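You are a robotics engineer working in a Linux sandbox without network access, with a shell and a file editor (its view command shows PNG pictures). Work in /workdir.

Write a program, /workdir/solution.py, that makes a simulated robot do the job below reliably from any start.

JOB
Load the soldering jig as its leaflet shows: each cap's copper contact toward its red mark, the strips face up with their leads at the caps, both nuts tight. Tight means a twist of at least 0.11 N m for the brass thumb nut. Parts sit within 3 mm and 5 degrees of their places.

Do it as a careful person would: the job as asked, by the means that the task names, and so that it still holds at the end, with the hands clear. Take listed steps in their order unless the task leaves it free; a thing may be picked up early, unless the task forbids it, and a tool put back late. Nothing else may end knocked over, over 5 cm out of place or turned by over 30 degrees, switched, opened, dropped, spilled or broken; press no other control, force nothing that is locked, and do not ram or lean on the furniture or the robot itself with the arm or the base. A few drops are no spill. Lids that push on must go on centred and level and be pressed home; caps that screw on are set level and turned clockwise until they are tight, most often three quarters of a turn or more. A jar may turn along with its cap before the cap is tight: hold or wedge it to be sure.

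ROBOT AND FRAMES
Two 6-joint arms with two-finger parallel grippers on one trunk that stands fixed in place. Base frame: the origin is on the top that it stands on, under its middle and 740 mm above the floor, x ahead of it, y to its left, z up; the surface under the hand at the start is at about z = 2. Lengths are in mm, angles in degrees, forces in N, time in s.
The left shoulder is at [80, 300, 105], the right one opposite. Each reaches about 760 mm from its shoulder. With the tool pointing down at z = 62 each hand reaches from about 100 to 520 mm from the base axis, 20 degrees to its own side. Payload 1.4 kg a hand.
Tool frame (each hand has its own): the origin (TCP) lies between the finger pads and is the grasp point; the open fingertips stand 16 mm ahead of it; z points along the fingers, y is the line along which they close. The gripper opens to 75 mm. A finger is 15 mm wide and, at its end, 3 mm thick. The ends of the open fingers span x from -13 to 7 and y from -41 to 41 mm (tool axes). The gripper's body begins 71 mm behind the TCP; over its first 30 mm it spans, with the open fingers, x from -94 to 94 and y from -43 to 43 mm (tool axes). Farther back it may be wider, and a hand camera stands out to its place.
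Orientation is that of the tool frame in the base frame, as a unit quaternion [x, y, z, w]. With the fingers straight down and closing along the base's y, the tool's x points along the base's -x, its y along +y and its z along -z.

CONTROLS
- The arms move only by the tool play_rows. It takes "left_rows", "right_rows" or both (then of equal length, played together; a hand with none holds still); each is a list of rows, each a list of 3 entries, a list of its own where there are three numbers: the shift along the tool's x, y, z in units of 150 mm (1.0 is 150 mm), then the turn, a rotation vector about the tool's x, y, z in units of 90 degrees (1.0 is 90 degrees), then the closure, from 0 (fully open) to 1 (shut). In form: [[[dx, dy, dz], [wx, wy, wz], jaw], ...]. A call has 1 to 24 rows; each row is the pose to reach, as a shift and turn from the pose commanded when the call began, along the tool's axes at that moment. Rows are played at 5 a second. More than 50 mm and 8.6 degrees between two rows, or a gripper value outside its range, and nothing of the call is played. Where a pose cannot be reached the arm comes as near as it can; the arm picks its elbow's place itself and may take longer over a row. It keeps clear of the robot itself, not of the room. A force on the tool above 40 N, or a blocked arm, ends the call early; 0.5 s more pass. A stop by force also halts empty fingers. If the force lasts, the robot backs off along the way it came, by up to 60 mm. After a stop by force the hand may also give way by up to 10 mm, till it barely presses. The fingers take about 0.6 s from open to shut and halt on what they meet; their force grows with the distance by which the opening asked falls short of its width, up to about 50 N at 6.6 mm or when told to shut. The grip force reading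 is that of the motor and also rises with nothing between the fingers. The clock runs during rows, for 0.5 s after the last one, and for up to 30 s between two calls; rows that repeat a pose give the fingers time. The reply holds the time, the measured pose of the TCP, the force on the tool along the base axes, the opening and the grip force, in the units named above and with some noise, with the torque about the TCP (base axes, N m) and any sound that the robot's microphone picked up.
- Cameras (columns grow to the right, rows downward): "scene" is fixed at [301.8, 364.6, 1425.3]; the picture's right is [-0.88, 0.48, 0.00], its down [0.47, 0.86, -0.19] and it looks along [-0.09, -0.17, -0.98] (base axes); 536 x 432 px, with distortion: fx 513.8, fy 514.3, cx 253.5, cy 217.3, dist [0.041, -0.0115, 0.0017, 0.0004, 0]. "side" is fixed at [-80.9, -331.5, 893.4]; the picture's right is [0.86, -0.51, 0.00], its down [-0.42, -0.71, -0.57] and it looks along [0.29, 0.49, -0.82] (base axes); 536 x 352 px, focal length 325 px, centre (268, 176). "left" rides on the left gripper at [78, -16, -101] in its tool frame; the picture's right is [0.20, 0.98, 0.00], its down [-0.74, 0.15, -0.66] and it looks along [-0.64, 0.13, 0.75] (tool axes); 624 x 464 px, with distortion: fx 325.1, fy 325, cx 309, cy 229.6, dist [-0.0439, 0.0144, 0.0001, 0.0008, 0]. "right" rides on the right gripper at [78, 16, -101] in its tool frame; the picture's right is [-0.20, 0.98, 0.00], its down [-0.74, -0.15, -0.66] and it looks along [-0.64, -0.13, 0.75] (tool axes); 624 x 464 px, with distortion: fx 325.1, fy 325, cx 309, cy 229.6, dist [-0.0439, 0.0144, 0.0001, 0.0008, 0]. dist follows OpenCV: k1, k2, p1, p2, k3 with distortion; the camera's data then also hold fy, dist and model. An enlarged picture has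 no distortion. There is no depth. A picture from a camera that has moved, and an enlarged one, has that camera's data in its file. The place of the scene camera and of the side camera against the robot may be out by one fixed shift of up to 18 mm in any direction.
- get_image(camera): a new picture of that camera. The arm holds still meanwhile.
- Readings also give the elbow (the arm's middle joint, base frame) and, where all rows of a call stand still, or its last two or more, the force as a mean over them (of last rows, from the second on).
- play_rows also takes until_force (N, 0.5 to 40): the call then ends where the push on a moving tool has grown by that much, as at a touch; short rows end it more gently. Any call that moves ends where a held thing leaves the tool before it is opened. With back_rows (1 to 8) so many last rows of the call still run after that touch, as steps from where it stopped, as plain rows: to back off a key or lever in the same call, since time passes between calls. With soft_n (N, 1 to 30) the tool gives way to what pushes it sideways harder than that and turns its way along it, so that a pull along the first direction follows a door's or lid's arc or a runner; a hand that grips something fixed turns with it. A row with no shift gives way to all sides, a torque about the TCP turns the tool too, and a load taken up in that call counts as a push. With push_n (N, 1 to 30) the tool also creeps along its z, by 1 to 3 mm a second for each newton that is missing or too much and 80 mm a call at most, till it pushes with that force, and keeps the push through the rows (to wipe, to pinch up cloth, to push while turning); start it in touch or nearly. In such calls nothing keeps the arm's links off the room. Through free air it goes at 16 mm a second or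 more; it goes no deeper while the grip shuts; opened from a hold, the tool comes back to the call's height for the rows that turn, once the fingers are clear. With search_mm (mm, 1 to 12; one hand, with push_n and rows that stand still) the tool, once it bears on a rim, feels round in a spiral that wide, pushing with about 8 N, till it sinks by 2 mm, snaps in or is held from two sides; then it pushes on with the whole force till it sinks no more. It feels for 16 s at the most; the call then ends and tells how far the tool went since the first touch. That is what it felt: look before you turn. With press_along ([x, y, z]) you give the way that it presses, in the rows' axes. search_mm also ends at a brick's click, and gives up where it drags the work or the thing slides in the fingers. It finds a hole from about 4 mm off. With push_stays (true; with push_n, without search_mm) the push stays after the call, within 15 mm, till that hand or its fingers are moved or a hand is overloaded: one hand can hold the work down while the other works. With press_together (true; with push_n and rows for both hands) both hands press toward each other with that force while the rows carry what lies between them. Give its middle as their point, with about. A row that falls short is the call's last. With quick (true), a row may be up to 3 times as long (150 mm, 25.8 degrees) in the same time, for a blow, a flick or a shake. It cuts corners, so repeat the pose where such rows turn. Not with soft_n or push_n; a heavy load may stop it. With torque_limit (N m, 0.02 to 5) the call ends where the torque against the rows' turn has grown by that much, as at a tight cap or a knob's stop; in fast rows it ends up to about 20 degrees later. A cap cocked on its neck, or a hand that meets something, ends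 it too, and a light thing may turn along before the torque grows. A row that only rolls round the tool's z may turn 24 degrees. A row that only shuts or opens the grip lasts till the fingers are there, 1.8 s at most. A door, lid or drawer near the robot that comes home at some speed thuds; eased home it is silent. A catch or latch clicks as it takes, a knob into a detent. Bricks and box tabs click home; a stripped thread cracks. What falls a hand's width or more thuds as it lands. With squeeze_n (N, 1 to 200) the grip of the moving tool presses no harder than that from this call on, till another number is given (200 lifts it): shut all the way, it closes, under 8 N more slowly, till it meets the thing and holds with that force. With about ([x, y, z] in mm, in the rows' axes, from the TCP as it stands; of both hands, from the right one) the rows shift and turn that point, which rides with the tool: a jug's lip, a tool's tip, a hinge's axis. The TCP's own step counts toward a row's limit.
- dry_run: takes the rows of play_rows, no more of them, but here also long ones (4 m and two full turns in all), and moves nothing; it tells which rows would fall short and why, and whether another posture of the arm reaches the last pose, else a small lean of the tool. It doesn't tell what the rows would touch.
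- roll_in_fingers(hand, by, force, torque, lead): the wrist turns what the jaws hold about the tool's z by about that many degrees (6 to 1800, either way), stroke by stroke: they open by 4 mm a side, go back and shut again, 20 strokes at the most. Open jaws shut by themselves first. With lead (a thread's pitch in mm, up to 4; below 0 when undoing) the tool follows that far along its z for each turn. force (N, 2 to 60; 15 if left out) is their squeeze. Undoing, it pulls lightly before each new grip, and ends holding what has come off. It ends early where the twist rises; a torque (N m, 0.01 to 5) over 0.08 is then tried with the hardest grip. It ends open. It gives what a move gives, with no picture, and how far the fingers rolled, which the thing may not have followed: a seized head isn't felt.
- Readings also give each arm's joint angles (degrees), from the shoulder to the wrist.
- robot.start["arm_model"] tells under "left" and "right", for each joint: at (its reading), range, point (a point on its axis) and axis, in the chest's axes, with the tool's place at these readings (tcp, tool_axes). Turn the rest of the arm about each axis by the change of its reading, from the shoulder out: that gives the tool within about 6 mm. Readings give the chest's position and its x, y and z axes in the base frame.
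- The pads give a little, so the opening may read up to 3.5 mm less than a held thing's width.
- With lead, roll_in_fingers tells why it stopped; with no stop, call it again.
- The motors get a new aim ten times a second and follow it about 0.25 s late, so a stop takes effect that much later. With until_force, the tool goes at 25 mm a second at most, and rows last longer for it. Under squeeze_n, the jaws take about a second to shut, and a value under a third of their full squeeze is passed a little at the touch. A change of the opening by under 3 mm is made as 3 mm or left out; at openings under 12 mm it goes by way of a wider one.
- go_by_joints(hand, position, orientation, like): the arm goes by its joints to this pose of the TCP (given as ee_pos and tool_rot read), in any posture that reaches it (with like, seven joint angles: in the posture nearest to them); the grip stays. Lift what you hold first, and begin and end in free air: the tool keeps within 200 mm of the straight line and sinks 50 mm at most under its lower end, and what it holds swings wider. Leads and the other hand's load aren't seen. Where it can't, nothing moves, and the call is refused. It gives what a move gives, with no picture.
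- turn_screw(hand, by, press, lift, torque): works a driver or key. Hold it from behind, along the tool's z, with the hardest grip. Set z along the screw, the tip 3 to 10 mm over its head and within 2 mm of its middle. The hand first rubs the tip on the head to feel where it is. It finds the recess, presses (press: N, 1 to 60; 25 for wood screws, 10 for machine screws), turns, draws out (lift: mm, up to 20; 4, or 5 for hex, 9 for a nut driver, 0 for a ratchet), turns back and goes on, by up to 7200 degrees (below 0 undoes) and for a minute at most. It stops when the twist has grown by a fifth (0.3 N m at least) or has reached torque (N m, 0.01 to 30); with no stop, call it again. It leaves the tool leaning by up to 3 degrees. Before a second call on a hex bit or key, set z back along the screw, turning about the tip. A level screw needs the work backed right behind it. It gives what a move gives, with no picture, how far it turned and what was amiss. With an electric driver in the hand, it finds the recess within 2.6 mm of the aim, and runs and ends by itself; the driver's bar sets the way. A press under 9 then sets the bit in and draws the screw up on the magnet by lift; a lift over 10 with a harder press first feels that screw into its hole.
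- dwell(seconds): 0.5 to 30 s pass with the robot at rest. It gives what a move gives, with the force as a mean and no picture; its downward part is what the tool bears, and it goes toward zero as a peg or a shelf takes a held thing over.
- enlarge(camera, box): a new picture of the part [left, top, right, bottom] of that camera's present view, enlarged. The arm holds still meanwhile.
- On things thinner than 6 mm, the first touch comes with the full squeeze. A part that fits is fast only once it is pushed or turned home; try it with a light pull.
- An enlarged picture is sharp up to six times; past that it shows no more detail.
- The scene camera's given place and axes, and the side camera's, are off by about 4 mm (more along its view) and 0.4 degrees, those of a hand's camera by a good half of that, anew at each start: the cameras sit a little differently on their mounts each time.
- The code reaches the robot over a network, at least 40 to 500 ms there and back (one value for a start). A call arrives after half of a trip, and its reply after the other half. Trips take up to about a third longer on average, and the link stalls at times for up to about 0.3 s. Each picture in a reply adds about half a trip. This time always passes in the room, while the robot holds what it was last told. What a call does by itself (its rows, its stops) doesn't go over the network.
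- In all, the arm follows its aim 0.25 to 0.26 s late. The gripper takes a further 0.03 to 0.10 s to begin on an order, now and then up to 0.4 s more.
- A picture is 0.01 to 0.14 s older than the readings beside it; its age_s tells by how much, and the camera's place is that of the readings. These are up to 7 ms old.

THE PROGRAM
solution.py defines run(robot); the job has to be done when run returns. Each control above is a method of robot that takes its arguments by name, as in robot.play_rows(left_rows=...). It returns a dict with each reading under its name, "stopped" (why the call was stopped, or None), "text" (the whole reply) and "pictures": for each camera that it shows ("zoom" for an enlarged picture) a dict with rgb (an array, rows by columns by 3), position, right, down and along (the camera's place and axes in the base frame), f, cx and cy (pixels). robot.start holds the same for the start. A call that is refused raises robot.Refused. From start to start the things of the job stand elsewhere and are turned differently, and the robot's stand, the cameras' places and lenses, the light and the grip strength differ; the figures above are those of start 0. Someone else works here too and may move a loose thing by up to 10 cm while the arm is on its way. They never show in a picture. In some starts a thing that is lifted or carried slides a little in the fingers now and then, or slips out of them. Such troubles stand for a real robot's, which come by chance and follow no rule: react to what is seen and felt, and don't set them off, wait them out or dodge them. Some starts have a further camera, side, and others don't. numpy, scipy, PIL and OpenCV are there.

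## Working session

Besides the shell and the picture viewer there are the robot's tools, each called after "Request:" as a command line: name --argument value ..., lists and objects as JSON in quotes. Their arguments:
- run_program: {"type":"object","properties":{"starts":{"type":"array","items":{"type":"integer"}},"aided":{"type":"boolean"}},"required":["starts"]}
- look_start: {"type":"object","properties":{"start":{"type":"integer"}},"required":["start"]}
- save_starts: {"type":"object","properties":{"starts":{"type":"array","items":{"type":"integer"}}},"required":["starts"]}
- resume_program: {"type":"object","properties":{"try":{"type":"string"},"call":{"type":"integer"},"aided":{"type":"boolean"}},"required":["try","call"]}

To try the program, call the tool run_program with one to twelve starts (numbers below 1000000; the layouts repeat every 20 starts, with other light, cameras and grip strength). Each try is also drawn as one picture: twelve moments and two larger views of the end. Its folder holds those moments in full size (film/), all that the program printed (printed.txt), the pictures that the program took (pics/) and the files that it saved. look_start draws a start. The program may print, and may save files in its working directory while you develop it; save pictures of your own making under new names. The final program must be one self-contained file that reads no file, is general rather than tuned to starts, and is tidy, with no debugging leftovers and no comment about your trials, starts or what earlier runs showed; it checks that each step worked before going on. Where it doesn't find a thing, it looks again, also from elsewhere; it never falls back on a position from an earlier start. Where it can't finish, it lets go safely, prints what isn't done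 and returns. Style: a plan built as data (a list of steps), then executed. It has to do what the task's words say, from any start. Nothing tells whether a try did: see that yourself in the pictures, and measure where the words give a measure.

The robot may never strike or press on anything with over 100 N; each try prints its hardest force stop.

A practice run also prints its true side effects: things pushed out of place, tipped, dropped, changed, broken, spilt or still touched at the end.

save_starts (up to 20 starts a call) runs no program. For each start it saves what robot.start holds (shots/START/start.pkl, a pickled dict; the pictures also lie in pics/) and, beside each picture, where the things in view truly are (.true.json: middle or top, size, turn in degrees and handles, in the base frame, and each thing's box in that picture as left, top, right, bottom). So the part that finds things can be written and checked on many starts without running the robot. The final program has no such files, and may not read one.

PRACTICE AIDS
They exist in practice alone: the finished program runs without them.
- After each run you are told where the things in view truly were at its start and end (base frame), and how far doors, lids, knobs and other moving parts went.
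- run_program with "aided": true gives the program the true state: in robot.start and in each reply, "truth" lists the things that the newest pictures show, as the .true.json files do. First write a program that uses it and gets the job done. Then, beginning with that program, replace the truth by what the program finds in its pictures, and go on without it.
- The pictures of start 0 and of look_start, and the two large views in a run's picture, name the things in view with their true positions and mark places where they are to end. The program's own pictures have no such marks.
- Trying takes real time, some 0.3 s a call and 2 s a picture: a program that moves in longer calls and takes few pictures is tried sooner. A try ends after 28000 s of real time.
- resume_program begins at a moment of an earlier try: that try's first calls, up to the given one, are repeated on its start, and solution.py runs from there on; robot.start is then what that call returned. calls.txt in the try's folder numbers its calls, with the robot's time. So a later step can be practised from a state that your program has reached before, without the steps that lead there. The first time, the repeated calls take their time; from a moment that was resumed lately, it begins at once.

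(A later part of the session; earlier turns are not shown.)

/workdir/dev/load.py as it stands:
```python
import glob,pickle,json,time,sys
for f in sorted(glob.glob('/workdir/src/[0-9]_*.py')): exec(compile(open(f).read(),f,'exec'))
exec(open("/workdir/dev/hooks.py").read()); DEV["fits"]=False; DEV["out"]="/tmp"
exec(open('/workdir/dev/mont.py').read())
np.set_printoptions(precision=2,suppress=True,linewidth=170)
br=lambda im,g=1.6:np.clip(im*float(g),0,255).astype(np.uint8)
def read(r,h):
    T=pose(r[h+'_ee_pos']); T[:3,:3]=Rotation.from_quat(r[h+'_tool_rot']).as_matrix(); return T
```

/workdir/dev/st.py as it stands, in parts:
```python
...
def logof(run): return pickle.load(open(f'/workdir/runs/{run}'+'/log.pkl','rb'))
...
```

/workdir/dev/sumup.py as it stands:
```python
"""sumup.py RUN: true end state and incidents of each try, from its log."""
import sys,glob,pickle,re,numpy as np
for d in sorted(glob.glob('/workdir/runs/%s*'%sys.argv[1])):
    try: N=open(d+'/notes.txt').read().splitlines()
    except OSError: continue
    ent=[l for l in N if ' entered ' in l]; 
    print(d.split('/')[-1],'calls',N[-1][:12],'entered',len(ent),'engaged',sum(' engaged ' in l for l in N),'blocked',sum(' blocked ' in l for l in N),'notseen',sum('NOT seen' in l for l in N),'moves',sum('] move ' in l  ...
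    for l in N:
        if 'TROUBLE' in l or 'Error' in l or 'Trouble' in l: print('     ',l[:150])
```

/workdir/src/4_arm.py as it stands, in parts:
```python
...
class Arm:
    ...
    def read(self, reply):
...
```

Request:
run_program --starts '[23,24,26,29,31,32,33,34,35,36,38,39]' --aided true

```text
start 23: the program ran to its end; ended at 1395 s after 855 calls; force stops 0; side effects: none; picture: runs/032_start23/film.png
truly, at the start (base frame, mm): blue switch cap middle [240.0, 440.0, 8.0], turned -150.0 degrees; short led strip middle [309.0, -114.0, 27.0], turned 180.0 degrees; blue switch cap middle [278.0, 514.0, 8.0], turned 16.0 degrees; short led strip middle [309.0, -145.0, 27.0], turned 180.0 degrees; blue switch cap middle [322.0, 444.0, 8.0], turned 162.0 degrees; short led strip middle [309.0, -176.0, 27.0], turned 180.0 degrees; blue switch cap middle [503.0, 479.0, 8.0], turned -12.0 degrees; short led strip middle [309.0, -207.0, 27.0], turned 180.0 degrees; blue switch cap middle [422.0, 484.0, 8.0], turned 124.0 degrees; short led strip middle [309.0, -238.0, 27.0], turned 180.0 degrees; keeper plate middle [367.0, 345.0, 13.0], turned -7.0 degrees; pressure bar middle [363.0, -52.0, 9.0], turned 0.0 degrees; brass thumb nut middle [434.0, -156.0, 9.0], turned 177.0 degrees; brass thumb nut middle [545.0, -273.0, 9.0], turned -76.0 degrees; scrap tray middle [315.0, -420.0, 16.0], turned -87.0 degrees; reflector middle [325.0, -580.0, 144.0], turned -90.0 degrees
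truly, at the end (base frame, mm): blue switch cap middle [255.0, 88.0, 20.0], turned 180.0 degrees; short led strip middle [346.0, 244.0, 28.0], turned 180.0 degrees; blue switch cap middle [255.0, 36.0, 20.0], turned 180.0 degrees; short led strip middle [346.0, 192.0, 28.0], turned 180.0 degrees; blue switch cap middle [255.0, 140.0, 20.0], turned -180.0 degrees; short led strip middle [346.0, 140.0, 28.0], turned 180.0 degrees; blue switch cap middle [255.0, 244.0, 20.0], turned 180.0 degrees; short led strip middle [347.0, 36.0, 28.0], turned -180.0 degrees; blue switch cap middle [255.0, 192.0, 20.0], turned -180.0 degrees; short led strip middle [346.0, 88.0, 28.0], turned -180.0 degrees; keeper plate middle [249.0, 140.0, 28.0], turned -90.0 degrees; pressure bar middle [309.0, 140.0, 34.0], turned -90.0 degrees; brass thumb nut middle [310.0, 275.0, 47.0], turned 60.0 degrees; brass thumb nut middle [309.0, 5.0, 53.0], turned 5.0 degrees; reflector middle [325.0, -580.0, 144.0], turned -90.0 degrees; lens bezel middle [325.0, -580.0, 142.0], turned -90.0 degrees
Trying again: the cap is not where it was
[166  446] TROUBLE cap the cap is not where it was
Trying again: the left arm stopped: stopped in row 5 (left hand): the held thing left the tool; the commanded pose is now the measured one
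[643 1365] TROUBLE nut the left arm stopped: stopped in row 5 (left hand): the held thing left the tool; the commanded pose is now the measured one
[855 1761] Traceback (most recent call last):
  File "solution.py", line 2013, in run
    step(w, *arguments)
    ~~~~^^^^^^^^^^^^^^^
  File "solution.py", line 1800, in load
    worker.search(kind)
    ~~~~~~~~~~~~~^^^^^^
  File "solution.py", line 1515, in search
    raise Trouble(f"a {kind.name} was not found")
<run_path>.Trouble: a nut was not found

start 24: the program ran to its end; ended at 1679 s after 901 calls; force stops 0; side effects: none; picture: runs/032_start24/film.png
truly, at the start (base frame, mm): blue switch cap middle [198.0, 437.0, 8.0], turned -154.0 degrees; short led strip middle [259.0, -114.0, 27.0], turned 180.0 degrees; blue switch cap middle [145.0, 517.0, 8.0], turned 65.0 degrees; short led strip middle [259.0, -145.0, 27.0], turned 180.0 degrees; blue switch cap middle [274.0, 424.0, 8.0], turned 169.0 degrees; short led strip middle [259.0, -176.0, 27.0], turned 180.0 degrees; blue switch cap middle [247.0, 519.0, 8.0], turned -129.0 degrees; short led strip middle [259.0, -207.0, 27.0], turned 180.0 degrees; blue switch cap middle [369.0, 440.0, 8.0], turned 121.0 degrees; short led strip middle [259.0, -238.0, 27.0], turned 180.0 degrees; keeper plate middle [315.0, 355.0, 13.0], turned 0.0 degrees; pressure bar middle [311.0, -39.0, 9.0], turned -1.0 degrees; brass thumb nut middle [382.0, -164.0, 9.0], turned 109.0 degrees; brass thumb nut middle [446.0, -117.0, 9.0], turned -19.0 degrees; scrap tray middle [265.0, -420.0, 16.0], turned -87.0 degrees; jig leaflet middle [584.0, 140.0, 135.0], turned -90.0 degrees
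truly, at the end (base frame, mm): blue switch cap middle [205.0, 88.0, 20.0], turned -180.0 degrees; short led strip middle [297.0, 244.0, 28.0], turned 180.0 degrees; blue switch cap middle [205.0, 140.0, 20.0], turned 180.0 degrees; short led strip middle [296.0, 192.0, 28.0], turned 180.0 degrees; blue switch cap middle [205.0, 192.0, 20.0], turned -180.0 degrees; short led strip middle [296.0, 140.0, 28.0], turned -180.0 degrees; blue switch cap middle [205.0, 36.0, 20.0], turned 180.0 degrees; short led strip middle [297.0, 36.0, 28.0], turned -180.0 degrees; blue switch cap middle [205.0, 244.0, 20.0], turned 180.0 degrees; short led strip middle [296.0, 88.0, 28.0], turned 180.0 degrees; keeper plate middle [198.0, 139.0, 28.0], turned -90.0 degrees; pressure bar middle [260.0, 140.0, 34.0], turned -90.0 degrees; brass thumb nut middle [259.0, 275.0, 47.0], turned -81.0 degrees; brass thumb nut middle [259.0, 5.0, 47.0], turned 117.0 degrees; flashlight middle [275.0, -580.0, 71.0], turned -90.0 degrees; scrap tray middle [265.0, -420.0, 16.0], turned -87.0 degrees
[901 2049] ALL DONE

start 26: the program ran to its end; ended at 2022 s after 910 calls; force stops 0; side effects: none; picture: runs/032_start26/film.png
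truly, at the start (base frame, mm): blue switch cap middle [195.0, 521.0, 8.0], turned -130.0 degrees; short led strip middle [309.0, -64.0, 27.0], turned 180.0 degrees; blue switch cap middle [270.0, 558.0, 8.0], turned 145.0 degrees; short led strip middle [309.0, -95.0, 27.0], turned 180.0 degrees; blue switch cap middle [357.0, 487.0, 8.0], turned 169.0 degrees; short led strip middle [309.0, -126.0, 27.0], turned 180.0 degrees; blue switch cap middle [452.0, 609.0, 8.0], turned -10.0 degrees; short led strip middle [309.0, -157.0, 27.0], turned 180.0 degrees; blue switch cap middle [443.0, 489.0, 8.0], turned -13.0 degrees; short led strip middle [309.0, -188.0, 27.0], turned 180.0 degrees; keeper plate middle [365.0, 405.0, 13.0], turned 0.0 degrees; pressure bar middle [232.0, 7.0, 9.0], turned -4.0 degrees; brass thumb nut middle [437.0, -34.0, 9.0], turned -17.0 degrees; brass thumb nut middle [451.0, -180.0, 9.0], turned -50.0 degrees; scrap tray middle [315.0, -370.0, 16.0], turned -87.0 degrees; reflector middle [325.0, -530.0, 144.0], turned -90.0 degrees
truly, at the end (base frame, mm): blue switch cap middle [255.0, 138.0, 20.0], turned -180.0 degrees; short led strip middle [347.0, 294.0, 28.0], turned 180.0 degrees; blue switch cap middle [255.0, 242.0, 20.0], turned 180.0 degrees; short led strip middle [347.0, 242.0, 28.0], turned 180.0 degrees; blue switch cap middle [255.0, 190.0, 20.0], turned -179.0 degrees; short led strip middle [346.0, 190.0, 28.0], turned 180.0 degrees; blue switch cap middle [255.0, 294.0, 20.0], turned -180.0 degrees; short led strip middle [346.0, 86.0, 28.0], turned 180.0 degrees; blue switch cap middle [255.0, 86.0, 20.0], turned -180.0 degrees; short led strip middle [346.0, 138.0, 28.0], turned -180.0 degrees; keeper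 plate middle [248.0, 189.0, 28.0], turned -90.0 degrees; pressure bar middle [310.0, 190.0, 34.0], turned 90.0 degrees; brass thumb nut middle [309.0, 325.0, 47.0], turned 3.0 degrees; brass thumb nut middle [309.0, 55.0, 47.0], turned 36.0 degrees; reflector middle [325.0, -530.0, 144.0], turned -90.0 degrees; lens bezel middle [325.0, -530.0, 142.0], turned -90.0 degrees
[910 2274] ALL DONE

start 29: the program ran to its end; ended at 1555 s after 791 calls; force stops 0; side effects: none; picture: runs/032_start29/film.png
truly, at the start (base frame, mm): blue switch cap middle [252.0, 458.0, 8.0], turned -154.0 degrees; short led strip middle [309.0, -114.0, 27.0], turned 180.0 degrees; blue switch cap middle [306.0, 535.0, 8.0], turned -119.0 degrees; short led strip middle [309.0, -145.0, 27.0], turned 180.0 degrees; blue switch cap middle [349.0, 467.0, 8.0], turned 172.0 degrees; short led strip middle [309.0, -176.0, 27.0], turned 180.0 degrees; blue switch cap middle [480.0, 519.0, 8.0], turned 94.0 degrees; short led strip middle [309.0, -207.0, 27.0], turned 180.0 degrees; blue switch cap middle [453.0, 439.0, 8.0], turned -71.0 degrees; short led strip middle [309.0, -238.0, 27.0], turned 180.0 degrees; keeper plate middle [366.0, 356.0, 13.0], turned 4.0 degrees; pressure bar middle [371.0, -40.0, 9.0], turned 6.0 degrees; brass thumb nut middle [436.0, -201.0, 9.0], turned -8.0 degrees; brass thumb nut middle [497.0, -239.0, 9.0], turned 16.0 degrees; scrap tray middle [315.0, -420.0, 16.0], turned -87.0 degrees; reflector middle [325.0, -580.0, 144.0], turned -90.0 degrees
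truly, at the end (base frame, mm): blue switch cap middle [255.0, 36.0, 20.0], turned -180.0 degrees; short led strip middle [346.0, 244.0, 28.0], turned 180.0 degrees; blue switch cap middle [255.0, 88.0, 20.0], turned 180.0 degrees; short led strip middle [346.0, 192.0, 28.0], turned -180.0 degrees; blue switch cap middle [255.0, 140.0, 20.0], turned -180.0 degrees; short led strip middle [346.0, 140.0, 28.0], turned -180.0 degrees; blue switch cap middle [255.0, 244.0, 20.0], turned -179.0 degrees; short led strip middle [347.0, 36.0, 28.0], turned -180.0 degrees; blue switch cap middle [255.0, 192.0, 20.0], turned -180.0 degrees; short led strip middle [346.0, 88.0, 28.0], turned -180.0 degrees; keeper plate middle [249.0, 140.0, 28.0], turned -90.0 degrees; pressure bar middle [310.0, 140.0, 34.0], turned -90.0 degrees; brass thumb nut middle [309.0, 275.0, 53.0], turned -168.0 degrees; brass thumb nut middle [412.0, -74.0, 15.0], turned 87.0 degrees; jig leaflet middle [634.0, 125.0, 135.0], turned -90.0 degrees; reflector middle [325.0, -580.0, 144.0], turned -90.0 degrees
Trying again: the right arm stopped: stopped in row 10 (right hand): the held thing left the tool; the commanded pose is now the measured one
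[699 1657] TROUBLE nut the right arm stopped: stopped in row 10 (right hand): the held thing left the tool; the commanded pose is now the measured one
[791 1819] Traceback (most recent call last):
  File "solution.py", line 2013, in run
    step(w, *arguments)
    ~~~~^^^^^^^^^^^^^^^
  File "solution.py", line 1800, in load
    worker.search(kind)
    ~~~~~~~~~~~~~^^^^^^
  File "solution.py", line 1515, in search
    raise Trouble(f"a {kind.name} was not found")
<run_path>.Trouble: a nut was not found

start 31: the program ran to its end; ended at 2247 s after 1062 calls; force stops 0; side effects: none; picture: runs/032_start31/film.png
truly, at the start (base frame, mm): blue switch cap middle [256.0, 280.0, 8.0], turned 42.0 degrees; short led strip middle [309.0, -264.0, 27.0], turned 180.0 degrees; blue switch cap middle [257.0, 356.0, 8.0], turned 108.0 degrees; short led strip middle [309.0, -295.0, 27.0], turned 180.0 degrees; blue switch cap middle [333.0, 295.0, 8.0], turned 29.0 degrees; short led strip middle [309.0, -326.0, 27.0], turned 180.0 degrees; blue switch cap middle [327.0, 386.0, 8.0], turned 67.0 degrees; short led strip middle [309.0, -357.0, 27.0], turned 180.0 degrees; blue switch cap middle [563.0, 265.0, 8.0], turned -157.0 degrees; short led strip middle [309.0, -388.0, 27.0], turned 180.0 degrees; keeper plate middle [362.0, 194.0, 13.0], turned -4.0 degrees; pressure bar middle [363.0, -199.0, 9.0], turned 0.0 degrees; brass thumb nut middle [447.0, -288.0, 9.0], turned 63.0 degrees; brass thumb nut middle [498.0, -352.0, 9.0], turned 111.0 degrees; scrap tray middle [315.0, -570.0, 16.0], turned -87.0 degrees; jig leaflet middle [633.0, -72.0, 135.0], turned -90.0 degrees
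truly, at the end (base frame, mm): blue switch cap middle [255.0, 42.0, 20.0], turned -180.0 degrees; short led strip middle [346.0, 94.0, 28.0], turned -180.0 degrees; blue switch cap middle [255.0, -62.0, 20.0], turned -180.0 degrees; short led strip middle [346.0, -10.0, 28.0], turned -180.0 degrees; blue switch cap middle [255.0, -114.0, 20.0], turned -179.0 degrees; short led strip middle [347.0, 42.0, 28.0], turned -180.0 degrees; blue switch cap middle [255.0, 94.0, 20.0], turned 178.0 degrees; short led strip middle [346.0, -62.0, 28.0], turned 180.0 degrees; blue switch cap middle [255.0, -10.0, 20.0], turned 180.0 degrees; short led strip middle [347.0, -114.0, 28.0], turned 180.0 degrees; keeper plate middle [248.0, -11.0, 28.0], turned -90.0 degrees; pressure bar middle [310.0, -10.0, 34.0], turned 90.0 degrees; brass thumb nut middle [309.0, 125.0, 47.0], turned 33.0 degrees; brass thumb nut middle [309.0, -145.0, 47.0], turned -138.0 degrees; scrap tray middle [315.0, -570.0, 16.0], turned -87.0 degrees; lens bezel middle [325.0, -730.0, 142.0], turned -90.0 degrees
Trying again: the pressure bar did not go into its place
[612 1472] TROUBLE pressure bar the pressure bar did not go into its place
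[1062 2437] ALL DONE

start 32: the program ran to its end; ended at 1928 s after 1060 calls; force stops 0; side effects: none; picture: runs/032_start32/film.png
truly, at the start (base frame, mm): blue switch cap middle [235.0, 391.0, 8.0], turned -125.0 degrees; short led strip middle [309.0, -164.0, 27.0], turned 180.0 degrees; blue switch cap middle [239.0, 508.0, 8.0], turned 102.0 degrees; short led strip middle [309.0, -195.0, 27.0], turned 180.0 degrees; blue switch cap middle [309.0, 429.0, 8.0], turned 175.0 degrees; short led strip middle [309.0, -226.0, 27.0], turned 180.0 degrees; blue switch cap middle [499.0, 416.0, 8.0], turned -66.0 degrees; short led strip middle [309.0, -257.0, 27.0], turned 180.0 degrees; blue switch cap middle [418.0, 413.0, 8.0], turned -127.0 degrees; short led strip middle [309.0, -288.0, 27.0], turned 180.0 degrees; keeper plate middle [357.0, 295.0, 13.0], turned 1.0 degrees; pressure bar middle [360.0, -99.0, 9.0], turned 173.0 degrees; brass thumb nut middle [473.0, -185.0, 9.0], turned 175.0 degrees; brass thumb nut middle [562.0, -183.0, 9.0], turned -6.0 degrees; scrap tray middle [315.0, -470.0, 16.0], turned -87.0 degrees; jig leaflet middle [638.0, 112.0, 135.0], turned -90.0 degrees
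truly, at the end (base frame, mm): blue switch cap middle [255.0, 38.0, 20.0], turned -180.0 degrees; short led strip middle [347.0, 194.0, 28.0], turned 180.0 degrees; blue switch cap middle [255.0, 194.0, 20.0], turned 179.0 degrees; short led strip middle [346.0, 90.0, 28.0], turned 180.0 degrees; blue switch cap middle [255.0, 90.0, 20.0], turned 179.0 degrees; short led strip middle [346.0, 142.0, 28.0], turned -180.0 degrees; blue switch cap middle [255.0, 142.0, 20.0], turned -180.0 degrees; short led strip middle [347.0, -14.0, 28.0], turned -180.0 degrees; blue switch cap middle [255.0, -14.0, 20.0], turned 180.0 degrees; short led strip middle [347.0, 38.0, 28.0], turned -180.0 degrees; keeper plate middle [248.0, 89.0, 28.0], turned -90.0 degrees; pressure bar middle [310.0, 90.0, 34.0], turned -90.0 degrees; brass thumb nut middle [309.0, 225.0, 47.0], turned -77.0 degrees; brass thumb nut middle [309.0, -45.0, 47.0], turned 132.0 degrees; scrap tray middle [315.0, -470.0, 16.0], turned -87.0 degrees; reflector middle [325.0, -630.0, 144.0], turned -90.0 degrees
Trying again: the cap is not where it was
[92  260] TROUBLE cap the cap is not where it was
Trying again: the left arm stopped: stopped in row 4 (left hand): the held thing left the tool; the commanded pose is now the measured one
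[312  713] TROUBLE keeper plate the left arm stopped: stopped in row 4 (left hand): the held thing left the tool; the commanded pose is now the measured one
[590 1254] TROUBLE cap turned -4.62
Trying again: the right arm stopped: stopped in row 6 (right hand): the held thing left the tool; the commanded pose is now the measured one
[766 1563] TROUBLE nut the right arm stopped: stopped in row 6 (right hand): the held thing left the tool; the commanded pose is now the measured one
[1060 2285] ALL DONE

start 33: the program ran to its end; ended at 1894 s after 945 calls; force stops 0; side effects: none; picture: runs/032_start33/film.png
truly, at the start (base frame, mm): blue switch cap middle [145.0, 449.0, 8.0], turned -107.0 degrees; short led strip middle [259.0, -114.0, 27.0], turned 180.0 degrees; blue switch cap middle [161.0, 570.0, 8.0], turned -152.0 degrees; short led strip middle [259.0, -145.0, 27.0], turned 180.0 degrees; blue switch cap middle [279.0, 461.0, 8.0], turned -128.0 degrees; short led strip middle [259.0, -176.0, 27.0], turned 180.0 degrees; blue switch cap middle [467.0, 425.0, 8.0], turned 68.0 degrees; short led strip middle [259.0, -207.0, 27.0], turned 180.0 degrees; blue switch cap middle [392.0, 436.0, 8.0], turned 138.0 degrees; short led strip middle [259.0, -238.0, 27.0], turned 180.0 degrees; keeper plate middle [317.0, 341.0, 13.0], turned -3.0 degrees; pressure bar middle [430.0, 101.0, 9.0], turned 96.0 degrees; brass thumb nut middle [346.0, -35.0, 9.0], turned 72.0 degrees; brass thumb nut middle [409.0, -105.0, 9.0], turned 36.0 degrees; scrap tray middle [265.0, -420.0, 16.0], turned -87.0 degrees; jig leaflet middle [584.0, 129.0, 135.0], turned -91.0 degrees
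truly, at the end (base frame, mm): blue switch cap middle [205.0, 244.0, 20.0], turned -180.0 degrees; short led strip middle [297.0, 244.0, 28.0], turned 180.0 degrees; blue switch cap middle [205.0, 140.0, 20.0], turned -179.0 degrees; short led strip middle [297.0, 192.0, 28.0], turned 180.0 degrees; blue switch cap middle [205.0, 36.0, 20.0], turned 178.0 degrees; short led strip middle [296.0, 140.0, 28.0], turned -180.0 degrees; blue switch cap middle [205.0, 192.0, 20.0], turned 180.0 degrees; short led strip middle [297.0, 36.0, 28.0], turned 180.0 degrees; blue switch cap middle [205.0, 88.0, 20.0], turned 179.0 degrees; short led strip middle [296.0, 88.0, 28.0], turned -180.0 degrees; keeper plate middle [198.0, 140.0, 28.0], turned -90.0 degrees; pressure bar middle [260.0, 140.0, 34.0], turned 90.0 degrees; brass thumb nut middle [259.0, 275.0, 47.0], turned -103.0 degrees; brass thumb nut middle [259.0, 5.0, 47.0], turned -14.0 degrees; reflector middle [275.0, -580.0, 144.0], turned -90.0 degrees; lens bezel middle [275.0, -580.0, 142.0], turned -90.0 degrees
[945 2215] ALL DONE

start 34: the program ran to its end; ended at 2078 s after 999 calls; force stops 0; side effects: none; picture: runs/032_start34/film.png
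truly, at the start (base frame, mm): blue switch cap middle [398.0, 327.0, 8.0], turned 65.0 degrees; short led strip middle [309.0, -214.0, 27.0], turned 180.0 degrees; blue switch cap middle [226.0, 352.0, 8.0], turned 16.0 degrees; short led strip middle [309.0, -245.0, 27.0], turned 180.0 degrees; blue switch cap middle [299.0, 351.0, 8.0], turned 147.0 degrees; short led strip middle [309.0, -276.0, 27.0], turned 180.0 degrees; blue switch cap middle [303.0, 442.0, 8.0], turned 13.0 degrees; short led strip middle [309.0, -307.0, 27.0], turned 180.0 degrees; blue switch cap middle [557.0, 353.0, 8.0], turned 54.0 degrees; short led strip middle [309.0, -338.0, 27.0], turned 180.0 degrees; keeper plate middle [361.0, 240.0, 13.0], turned 4.0 degrees; pressure bar middle [313.0, -390.0, 9.0], turned 17.0 degrees; brass thumb nut middle [464.0, -207.0, 9.0], turned -74.0 degrees; brass thumb nut middle [577.0, -212.0, 9.0], turned 138.0 degrees; scrap tray middle [315.0, -520.0, 16.0], turned -87.0 degrees; jig leaflet middle [630.0, 56.0, 135.0], turned -89.0 degrees
truly, at the end (base frame, mm): blue switch cap middle [255.0, 92.0, 20.0], turned -180.0 degrees; short led strip middle [347.0, 144.0, 28.0], turned 180.0 degrees; blue switch cap middle [255.0, -12.0, 20.0], turned 180.0 degrees; short led strip middle [347.0, -64.0, 28.0], turned -180.0 degrees; blue switch cap middle [255.0, 40.0, 20.0], turned -180.0 degrees; short led strip middle [346.0, 92.0, 28.0], turned -180.0 degrees; blue switch cap middle [255.0, -64.0, 20.0], turned -180.0 degrees; short led strip middle [346.0, -12.0, 28.0], turned -180.0 degrees; blue switch cap middle [255.0, 144.0, 20.0], turned 180.0 degrees; short led strip middle [346.0, 40.0, 28.0], turned 180.0 degrees; keeper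 plate middle [249.0, 40.0, 28.0], turned -90.0 degrees; pressure bar middle [310.0, 40.0, 34.0], turned 90.0 degrees; brass thumb nut middle [309.0, 175.0, 47.0], turned -172.0 degrees; brass thumb nut middle [309.0, -95.0, 47.0], turned 58.0 degrees; scrap tray middle [315.0, -520.0, 16.0], turned -87.0 degrees; flashlight middle [325.0, -680.0, 71.0], turned -90.0 degrees
[999 2304] ALL DONE

start 35: the program ran to its end; ended at 1882 s after 919 calls; force stops 0; side effects: none; picture: runs/032_start35/film.png
truly, at the start (base frame, mm): blue switch cap middle [245.0, 446.0, 8.0], turned -152.0 degrees; short led strip middle [309.0, -114.0, 27.0], turned 180.0 degrees; blue switch cap middle [229.0, 531.0, 8.0], turned -80.0 degrees; short led strip middle [309.0, -145.0, 27.0], turned 180.0 degrees; blue switch cap middle [330.0, 468.0, 8.0], turned -174.0 degrees; short led strip middle [309.0, -176.0, 27.0], turned 180.0 degrees; blue switch cap middle [474.0, 478.0, 8.0], turned -9.0 degrees; short led strip middle [309.0, -207.0, 27.0], turned 180.0 degrees; blue switch cap middle [397.0, 427.0, 8.0], turned -147.0 degrees; short led strip middle [309.0, -238.0, 27.0], turned 180.0 degrees; keeper plate middle [365.0, 355.0, 13.0], turned 0.0 degrees; pressure bar middle [366.0, -44.0, 9.0], turned 1.0 degrees; brass thumb nut middle [572.0, -117.0, 9.0], turned 11.0 degrees; brass thumb nut middle [453.0, -210.0, 9.0], turned 157.0 degrees; scrap tray middle [315.0, -420.0, 16.0], turned -87.0 degrees; jig leaflet middle [631.0, 151.0, 135.0], turned -91.0 degrees
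truly, at the end (base frame, mm): blue switch cap middle [255.0, 36.0, 20.0], turned 180.0 degrees; short led strip middle [346.0, 244.0, 28.0], turned 180.0 degrees; blue switch cap middle [255.0, 140.0, 20.0], turned -180.0 degrees; short led strip middle [346.0, 192.0, 28.0], turned -180.0 degrees; blue switch cap middle [255.0, 192.0, 20.0], turned 180.0 degrees; short led strip middle [346.0, 140.0, 28.0], turned -180.0 degrees; blue switch cap middle [255.0, 244.0, 20.0], turned -180.0 degrees; short led strip middle [346.0, 88.0, 28.0], turned -180.0 degrees; blue switch cap middle [255.0, 88.0, 20.0], turned 180.0 degrees; short led strip middle [347.0, 36.0, 28.0], turned 180.0 degrees; keeper plate middle [248.0, 140.0, 28.0], turned -90.0 degrees; pressure bar middle [310.0, 139.0, 34.0], turned -90.0 degrees; brass thumb nut middle [309.0, 5.0, 47.0], turned 125.0 degrees; brass thumb nut middle [309.0, 275.0, 47.0], turned -113.0 degrees; reflector middle [325.0, -580.0, 144.0], turned -90.0 degrees; lens bezel middle [325.0, -580.0, 142.0], turned -90.0 degrees
[919 2174] ALL DONE

start 36: the program ran to its end; ended at 2072 s after 1084 calls; force stops 0; side effects: none; picture: runs/032_start36/film.png
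truly, at the start (base frame, mm): blue switch cap middle [249.0, 392.0, 8.0], turned -147.0 degrees; short led strip middle [309.0, -164.0, 27.0], turned 180.0 degrees; blue switch cap middle [230.0, 513.0, 8.0], turned 7.0 degrees; short led strip middle [309.0, -195.0, 27.0], turned 180.0 degrees; blue switch cap middle [323.0, 400.0, 8.0], turned 168.0 degrees; short led strip middle [309.0, -226.0, 27.0], turned 180.0 degrees; blue switch cap middle [422.0, 477.0, 8.0], turned -145.0 degrees; short led strip middle [309.0, -257.0, 27.0], turned 180.0 degrees; blue switch cap middle [466.0, 388.0, 8.0], turned 128.0 degrees; short led strip middle [309.0, -288.0, 27.0], turned 180.0 degrees; keeper plate middle [365.0, 305.0, 13.0], turned 0.0 degrees; pressure bar middle [363.0, -117.0, 9.0], turned -5.0 degrees; brass thumb nut middle [502.0, -200.0, 9.0], turned -45.0 degrees; brass thumb nut middle [569.0, -212.0, 9.0], turned 41.0 degrees; scrap tray middle [315.0, -470.0, 16.0], turned -87.0 degrees; jig leaflet middle [631.0, 84.0, 135.0], turned -92.0 degrees
truly, at the end (base frame, mm): blue switch cap middle [255.0, 90.0, 20.0], turned -180.0 degrees; short led strip middle [347.0, 90.0, 28.0], turned -180.0 degrees; blue switch cap middle [255.0, -14.0, 20.0], turned 180.0 degrees; short led strip middle [346.0, 38.0, 28.0], turned -180.0 degrees; blue switch cap middle [255.0, 142.0, 20.0], turned 180.0 degrees; short led strip middle [346.0, 194.0, 28.0], turned -180.0 degrees; blue switch cap middle [255.0, 38.0, 20.0], turned 177.0 degrees; short led strip middle [347.0, -14.0, 28.0], turned 180.0 degrees; blue switch cap middle [255.0, 194.0, 20.0], turned 180.0 degrees; short led strip middle [346.0, 142.0, 28.0], turned -180.0 degrees; keeper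 plate middle [249.0, 90.0, 28.0], turned -90.0 degrees; pressure bar middle [310.0, 90.0, 34.0], turned 90.0 degrees; brass thumb nut middle [309.0, 225.0, 47.0], turned -137.0 degrees; brass thumb nut middle [309.0, -45.0, 47.0], turned -98.0 degrees; scrap tray middle [315.0, -470.0, 16.0], turned -87.0 degrees; reflector middle [325.0, -630.0, 144.0], turned -90.0 degrees
[1084 2355] ALL DONE

start 38: the program ran to its end; ended at 2024 s after 926 calls; force stops 0; side effects: none; picture: runs/032_start38/film.png
truly, at the start (base frame, mm): blue switch cap middle [248.0, 293.0, 8.0], turned -148.0 degrees; short led strip middle [309.0, -264.0, 27.0], turned 180.0 degrees; blue switch cap middle [273.0, 361.0, 8.0], turned -2.0 degrees; short led strip middle [309.0, -295.0, 27.0], turned 180.0 degrees; blue switch cap middle [341.0, 332.0, 8.0], turned 79.0 degrees; short led strip middle [309.0, -326.0, 27.0], turned 180.0 degrees; blue switch cap middle [434.0, 413.0, 8.0], turned -25.0 degrees; short led strip middle [309.0, -357.0, 27.0], turned 180.0 degrees; blue switch cap middle [516.0, 290.0, 8.0], turned 150.0 degrees; short led strip middle [309.0, -388.0, 27.0], turned 180.0 degrees; keeper plate middle [365.0, 205.0, 13.0], turned 0.0 degrees; pressure bar middle [364.0, -204.0, 9.0], turned -3.0 degrees; brass thumb nut middle [482.0, -251.0, 9.0], turned -85.0 degrees; brass thumb nut middle [484.0, -382.0, 9.0], turned 70.0 degrees; scrap tray middle [315.0, -570.0, 16.0], turned -87.0 degrees; carton of jig spares middle [580.0, 580.0, 50.0], turned -87.0 degrees
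truly, at the end (base frame, mm): blue switch cap middle [255.0, -62.0, 20.0], turned -180.0 degrees; short led strip middle [347.0, 42.0, 28.0], turned -180.0 degrees; blue switch cap middle [255.0, -114.0, 20.0], turned 180.0 degrees; short led strip middle [347.0, -114.0, 28.0], turned 180.0 degrees; blue switch cap middle [255.0, -10.0, 20.0], turned 180.0 degrees; short led strip middle [346.0, 94.0, 28.0], turned -180.0 degrees; blue switch cap middle [255.0, 42.0, 20.0], turned 180.0 degrees; short led strip middle [346.0, -62.0, 28.0], turned -180.0 degrees; blue switch cap middle [255.0, 94.0, 20.0], turned 180.0 degrees; short led strip middle [346.0, -10.0, 28.0], turned 180.0 degrees; keeper plate middle [248.0, -10.0, 28.0], turned -90.0 degrees; pressure bar middle [310.0, -10.0, 34.0], turned 90.0 degrees; brass thumb nut middle [309.0, 125.0, 47.0], turned 160.0 degrees; brass thumb nut middle [309.0, -145.0, 47.0], turned 41.0 degrees; scrap tray middle [315.0, -570.0, 16.0], turned -87.0 degrees
[926 2282] ALL DONE

start 39: the program ran to its end; ended at 2160 s after 990 calls; force stops 0; side effects: none; picture: runs/032_start39/film.png
truly, at the start (base frame, mm): blue switch cap middle [240.0, 340.0, 8.0], turned -150.0 degrees; short led strip middle [310.0, -214.0, 27.0], turned 180.0 degrees; short led strip middle [310.0, -245.0, 27.0], turned 180.0 degrees; blue switch cap middle [320.0, 365.0, 8.0], turned -170.0 degrees; short led strip middle [310.0, -276.0, 27.0], turned 180.0 degrees; blue switch cap middle [400.0, 358.0, 8.0], turned -78.0 degrees; short led strip middle [310.0, -307.0, 27.0], turned 180.0 degrees; blue switch cap middle [495.0, 346.0, 8.0], turned -9.0 degrees; short led strip middle [310.0, -338.0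, 27.0], turned 180.0 degrees; keeper plate middle [311.0, 248.0, 13.0], turned 180.0 degrees; pressure bar middle [365.0, -158.0, 9.0], turned 0.0 degrees; brass thumb nut middle [438.0, -250.0, 9.0], turned 121.0 degrees; brass thumb nut middle [505.0, -252.0, 9.0], turned -139.0 degrees; scrap tray middle [315.0, -520.0, 16.0], turned -87.0 degrees; jig leaflet middle [634.0, 40.0, 135.0], turned -90.0 degrees; carton of jig spares middle [580.0, 630.0, 50.0], turned -87.0 degrees
truly, at the end (base frame, mm): blue switch cap middle [255.0, -12.0, 20.0], turned 180.0 degrees; short led strip middle [346.0, 144.0, 28.0], turned -180.0 degrees; blue switch cap middle [255.0, 144.0, 20.0], turned 179.0 degrees; short led strip middle [347.0, -64.0, 28.0], turned -180.0 degrees; blue switch cap middle [255.0, 40.0, 20.0], turned 180.0 degrees; short led strip middle [346.0, 92.0, 28.0], turned 180.0 degrees; blue switch cap middle [255.0, 92.0, 20.0], turned -180.0 degrees; short led strip middle [347.0, 40.0, 28.0], turned -180.0 degrees; blue switch cap middle [255.0, -64.0, 20.0], turned -180.0 degrees; short led strip middle [347.0, -12.0, 28.0], turned -180.0 degrees; keeper plate middle [248.0, 39.0, 28.0], turned -90.0 degrees; pressure bar middle [310.0, 40.0, 34.0], turned 90.0 degrees; brass thumb nut middle [309.0, 175.0, 47.0], turned 47.0 degrees; brass thumb nut middle [309.0, -95.0, 47.0], turned -10.0 degrees; scrap tray middle [315.0, -520.0, 16.0], turned -87.0 degrees; lens bezel middle [325.0, -680.0, 142.0], turned -90.0 degrees
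Trying again: the cap is not where it was
[175  493] TROUBLE cap the cap is not where it was
[990 2351] ALL DONE
```

```bash
cd /workdir && python3 dev/sumup.py 032 | grep -v '^  '; cat > dev/track.py <<'E'
exec(open('dev/st.py').read())
def things(r):
    t=r.get('truth',[]); return t['things'] if isinstance(t,dict) else t
def track(run, word, lo=0, hi=1e9):
    last=None
    for i,l in enumerate(logof(run)):
        if not lo<=i<=hi or 'truth' not in l[2]: continue
        cur=[(tuple(x['centre']),x['tilt']) for x in things(l[2]) if word in x['name']]
        if cur!=last and cur: print(i,l[0],cur); last=cur
if __name__=='__main__': track(sys.argv[1],sys.argv[2],*map(int,sys.argv[3:]))
E
export OPENBLAS_NUM_THREADS=1; echo 23; python3 dev/track.py 032_start23 nut 636 | head -60; awk '/put the nuts/{p=1} p' runs/032_start23/notes.txt | grep -E "move|TROUBLE|inspected nut|spotted nut|engaged|landed|blocked" | cut -c1-170 | head -60; echo 29; python3 dev/track.py 032_start29 nut 690 | head
```

```text
032_start23 calls  entered 10 engaged 4 blocked 0 notseen 0 moves 18 strokes 0
032_start24 calls [901 2049] A entered 10 engaged 4 blocked 0 notseen 0 moves 15 strokes 35
032_start26 calls [910 2274] A entered 11 engaged 4 blocked 0 notseen 0 moves 14 strokes 35
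032_start29 calls  entered 14 engaged 3 blocked 0 notseen 0 moves 15 strokes 0
032_start31 calls [1062 2437]  entered 10 engaged 6 blocked 4 notseen 0 moves 16 strokes 38
032_start32 calls [1060 2285]  entered 11 engaged 4 blocked 1 notseen 0 moves 19 strokes 37
032_start33 calls [945 2215] A entered 11 engaged 4 blocked 0 notseen 0 moves 15 strokes 35
032_start34 calls [999 2304] A entered 10 engaged 4 blocked 0 notseen 0 moves 18 strokes 36
032_start35 calls [919 2174] A entered 10 engaged 4 blocked 0 notseen 0 moves 16 strokes 36
032_start36 calls [1084 2355]  entered 13 engaged 5 blocked 0 notseen 0 moves 20 strokes 35
032_start38 calls [926 2282] A entered 10 engaged 4 blocked 0 notseen 0 moves 15 strokes 36
032_start39 calls [990 2351] A entered 10 engaged 4 blocked 0 notseen 0 moves 17 strokes 36
23
636 get_image [((274.0, -53.0, 9.0), 0), ((545.0, -273.0, 9.0), 0)]
641 play_rows [((276.0, -52.0, 9.0), 0), ((545.0, -273.0, 9.0), 0)]
642 play_rows [((276.0, -52.0, 20.0), 0), ((545.0, -273.0, 9.0), 0)]
643 play_rows [((246.0, -56.0, 9.0), 180), ((545.0, -273.0, 9.0), 0)]
677 play_rows [((247.0, -56.0, 9.0), 180), ((545.0, -273.0, 9.0), 0)]
678 play_rows [((247.0, -56.0, 22.0), 180), ((545.0, -273.0, 9.0), 0)]
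679 play_rows [((310.0, 275.0, 79.0), 180), ((545.0, -273.0, 9.0), 0)]
680 play_rows [((311.0, 275.0, 70.0), 179), ((545.0, -273.0, 9.0), 0)]
683 play_rows [((309.0, 274.0, 71.0), 178), ((545.0, -273.0, 9.0), 0)]
684 play_rows [((309.0, 275.0, 70.0), 178), ((545.0, -273.0, 9.0), 0)]
685 play_rows [((309.0, 274.0, 68.0), 178), ((545.0, -273.0, 9.0), 0)]
686 play_rows [((310.0, 274.0, 66.0), 178), ((545.0, -273.0, 9.0), 0)]
687 play_rows [((309.0, 274.0, 63.0), 178), ((545.0, -273.0, 9.0), 0)]
688 play_rows [((309.0, 274.0, 61.0), 178), ((545.0, -273.0, 9.0), 0)]
690 play_rows [((309.0, 274.0, 60.0), 178), ((545.0, -273.0, 9.0), 0)]
694 play_rows [((309.0, 274.0, 59.0), 178), ((545.0, -273.0, 9.0), 0)]
695 play_rows [((309.0, 274.0, 58.0), 178), ((545.0, -273.0, 9.0), 0)]
696 play_rows [((309.0, 274.0, 56.0), 178), ((545.0, -273.0, 9.0), 0)]
697 play_rows [((309.0, 275.0, 55.0), 178), ((545.0, -273.0, 9.0), 0)]
698 play_rows [((309.0, 275.0, 54.0), 178), ((545.0, -273.0, 9.0), 0)]
699 play_rows [((309.0, 275.0, 53.0), 178), ((545.0, -273.0, 9.0), 0)]
700 play_rows [((310.0, 275.0, 47.0), 180), ((545.0, -273.0, 9.0), 0)]
714 play_rows [((310.0, 275.0, 47.0), 180), ((546.0, -273.0, 9.0), 0)]
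715 play_rows [((310.0, 275.0, 47.0), 180), ((545.0, -273.0, 20.0), 0)]
716 play_rows [((310.0, 275.0, 47.0), 180), ((370.0, -89.0, 66.0), 17)]
717 play_rows [((310.0, 275.0, 47.0), 180), ((356.0, -58.0, 26.0), 1)]
718 play_rows [((310.0, 275.0, 47.0), 180), ((355.0, -58.0, 15.0), 1)]
719 play_rows [((310.0, 275.0, 47.0), 180), ((355.0, -57.0, 17.0), 1)]
720 play_rows [((310.0, 275.0, 47.0), 180), ((355.0, -57.0, 15.0), 1)]
721 play_rows [((310.0, 275.0, 47.0), 180), ((355.0, -57.0, 14.0), 1)]
722 play_rows [((310.0, 275.0, 47.0), 180), ((355.0, -57.0, 13.0), 1)]
723 play_rows [((310.0, 275.0, 47.0), 180), ((355.0, -57.0, 12.0), 1)]
724 play_rows [((310.0, 275.0, 47.0), 180), ((355.0, -56.0, 10.0), 1)]
725 play_rows [((310.0, 275.0, 47.0), 180), ((355.0, -56.0, 9.0), 1)]
727 play_rows [((310.0, 275.0, 47.0), 180), ((355.0, -55.0, 9.0), 2)]
728 play_rows [((310.0, 275.0, 47.0), 180), ((355.0, -55.0, 9.0), 0)]
742 play_rows [((310.0, 275.0, 47.0), 180), ((355.0, -55.0, 22.0), 0)]
743 play_rows [((310.0, 275.0, 47.0), 180), ((310.0, 5.0, 77.0), 0)]
744 play_rows [((310.0, 275.0, 47.0), 180), ((311.0, 6.0, 69.0), 0)]
747 play_rows [((310.0, 275.0, 47.0), 180), ((310.0, 6.0, 68.0), 2)]
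748 play_rows [((310.0, 275.0, 47.0), 180), ((309.0, 5.0, 68.0), 2)]
749 play_rows [((310.0, 275.0, 47.0), 180), ((310.0, 5.0, 66.0), 2)]
750 play_rows [((310.0, 275.0, 47.0), 180), ((310.0, 5.0, 65.0), 2)]
751 play_rows [((310.0, 275.0, 47.0), 180), ((310.0, 5.0, 64.0), 2)]
752 play_rows [((310.0, 275.0, 47.0), 180), ((309.0, 5.0, 63.0), 2)]
753 play_rows [((310.0, 275.0, 47.0), 180), ((309.0, 5.0, 60.0), 2)]
754 play_rows [((310.0, 275.0, 47.0), 180), ((309.0, 5.0, 59.0), 2)]
755 play_rows [((310.0, 275.0, 47.0), 180), ((309.0, 5.0, 58.0), 2)]
758 play_rows [((310.0, 275.0, 47.0), 180), ((309.0, 5.0, 56.0), 2)]
759 play_rows [((310.0, 275.0, 47.0), 180), ((309.0, 5.0, 54.0), 2)]
760 play_rows [((310.0, 275.0, 47.0), 180), ((309.0, 5.0, 53.0), 0)]
[603 1298]   spotted nut 0.98 [ 290.08 -413.23    2.08] -0.61
[604 1299]   spotted nut 0.91 [ 178.58 -295.93    1.98] 2.19
[604 1301] move nut None right 7.22 [ 178.58 -295.93    1.98] to [  20. -195.    2.] 25.4 [0. 0.]
[627 1339] move nut 0 left 0.4 [  20. -195.    2.] to [ 54.  135.   46.2] 25.4 [0. 0.]
[643 1365] TROUBLE nut the left arm stopped: stopped in row 5 (left hand): the held thing left the tool; the commanded pose is now the measured one
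[663 1390]   spotted nut 0.98 [ 290.09 -413.22    2.08] -0.64
[664 1391]   spotted nut 0.92 [ -10.27 -195.65    1.97] 3.03
[664 1392] move nut 0 left 0.43 [ -10.27 -195.65    1.97] to [ 54.  135.   46.2] 25.4 [0. 0.]
[692 1459]     engaged [ 0.25 -0.36  3.01] [-0.2   1.   -0.15] [ 0.42 -0.24  0.68] [([309.0, 274.0, 60.0], 60.0, 178, [53.0, 67.0])]
[699 1475]     landed None [-0.48 -0.27  1.16] [([309.0, 275.0, 53.0], 60.0, 178, [46.0, 60.0])]
[701 1479] move nut None right 11.82 [ 290.09 -413.22    2.08] to [ 100. -195.    2.] 25.4 [0.5 0. ]
[729 1549] move nut 1 right 0.4 [ 100. -195.    2.] to [  54.  -135.    46.2] 25.4 [0. 0.]
[757 1605]     engaged [ 0.58 -0.08  4.88] [ 0.25  0.61 -0.12] [-0.26 -0.43  0.82] [([309.0, 5.0, 58.0], 5.0, 2, [51.0, 65.0])]
[761 1611]     landed [ 0.02  0.25 -0.18] [2.21 1.28 6.02] [([309.0, 5.0, 53.0], 5.0, 0, [46.0, 59.0])]
[772 1631]   inspected nut 1 [-0.52 -0.09  0.  ] -0.0 0.85
[773 1632]   inspected nut 0 [-2.38 -2.36 -0.01] -4.0 0.73
[782 1639]   spotted nut 0.42 [406.89  27.8    2.09] -0.59
[811 1684]   spotted nut 0.21 [ 43.66 -88.75  40.74] -0.6
[812 1686]   spotted nut 0.07 [  48.26 -132.94   58.93] -0.6
29
690 get_image [((309.0, 275.0, 53.0), 0), ((497.0, -239.0, 9.0), 0)]
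697 play_rows [((309.0, 275.0, 53.0), 0), ((497.0, -238.0, 9.0), 0)]
698 play_rows [((309.0, 275.0, 53.0), 0), ((498.0, -238.0, 25.0), 0)]
699 play_rows [((309.0, 275.0, 53.0), 0), ((412.0, -74.0, 15.0), 90)]
```

```bash
cd /workdir; ls; wc -l src/*.py; cat build.py
```

```text
build.py
dev
pics
runs
shots
solution.py
src
src_old1
src_old2
src_old3
start0
   81 src/1_geom.py
  116 src/2_shapes.py
  336 src/3_vision.py
  317 src/4_arm.py
  294 src/5_parts.py
  240 src/6_plan.py
  366 src/7_skills.py
  156 src/8_run.py
 1906 total
"""build.py [experiment.py] [state_NNN.pkl] -> dev build;  build.py final -> tidy build"""
import glob,sys,re,base64,zlib
src=''.join(open(f).read() for f in sorted(glob.glob('/workdir/src/[0-9]_*.py')))
if sys.argv[1:]==['final']:
    src=''.join(l for l in src.splitlines(True) if not l.rstrip().endswith('#DBG')).rstrip()+'\n'
else:
    src+='\n'+open('/workdir/dev/hooks.py').read()+'\n'+''.join(open(f).read() for f in sys.argv[1:] if f.endswith('.py'))
    for f in sys.argv[1:]:
        if f.endswith('.pkl'):
            src+='\nSTATE.append((%d, %r))\n'%(int(re.findall(r'\d+',f)[-1]),base64.b64encode(zlib.compress(open(f,'rb').read())))
compile(src,'solution.py','exec'); open('/workdir/solution.py','w').write(src); print(len(src.splitlines()),'lines')
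```

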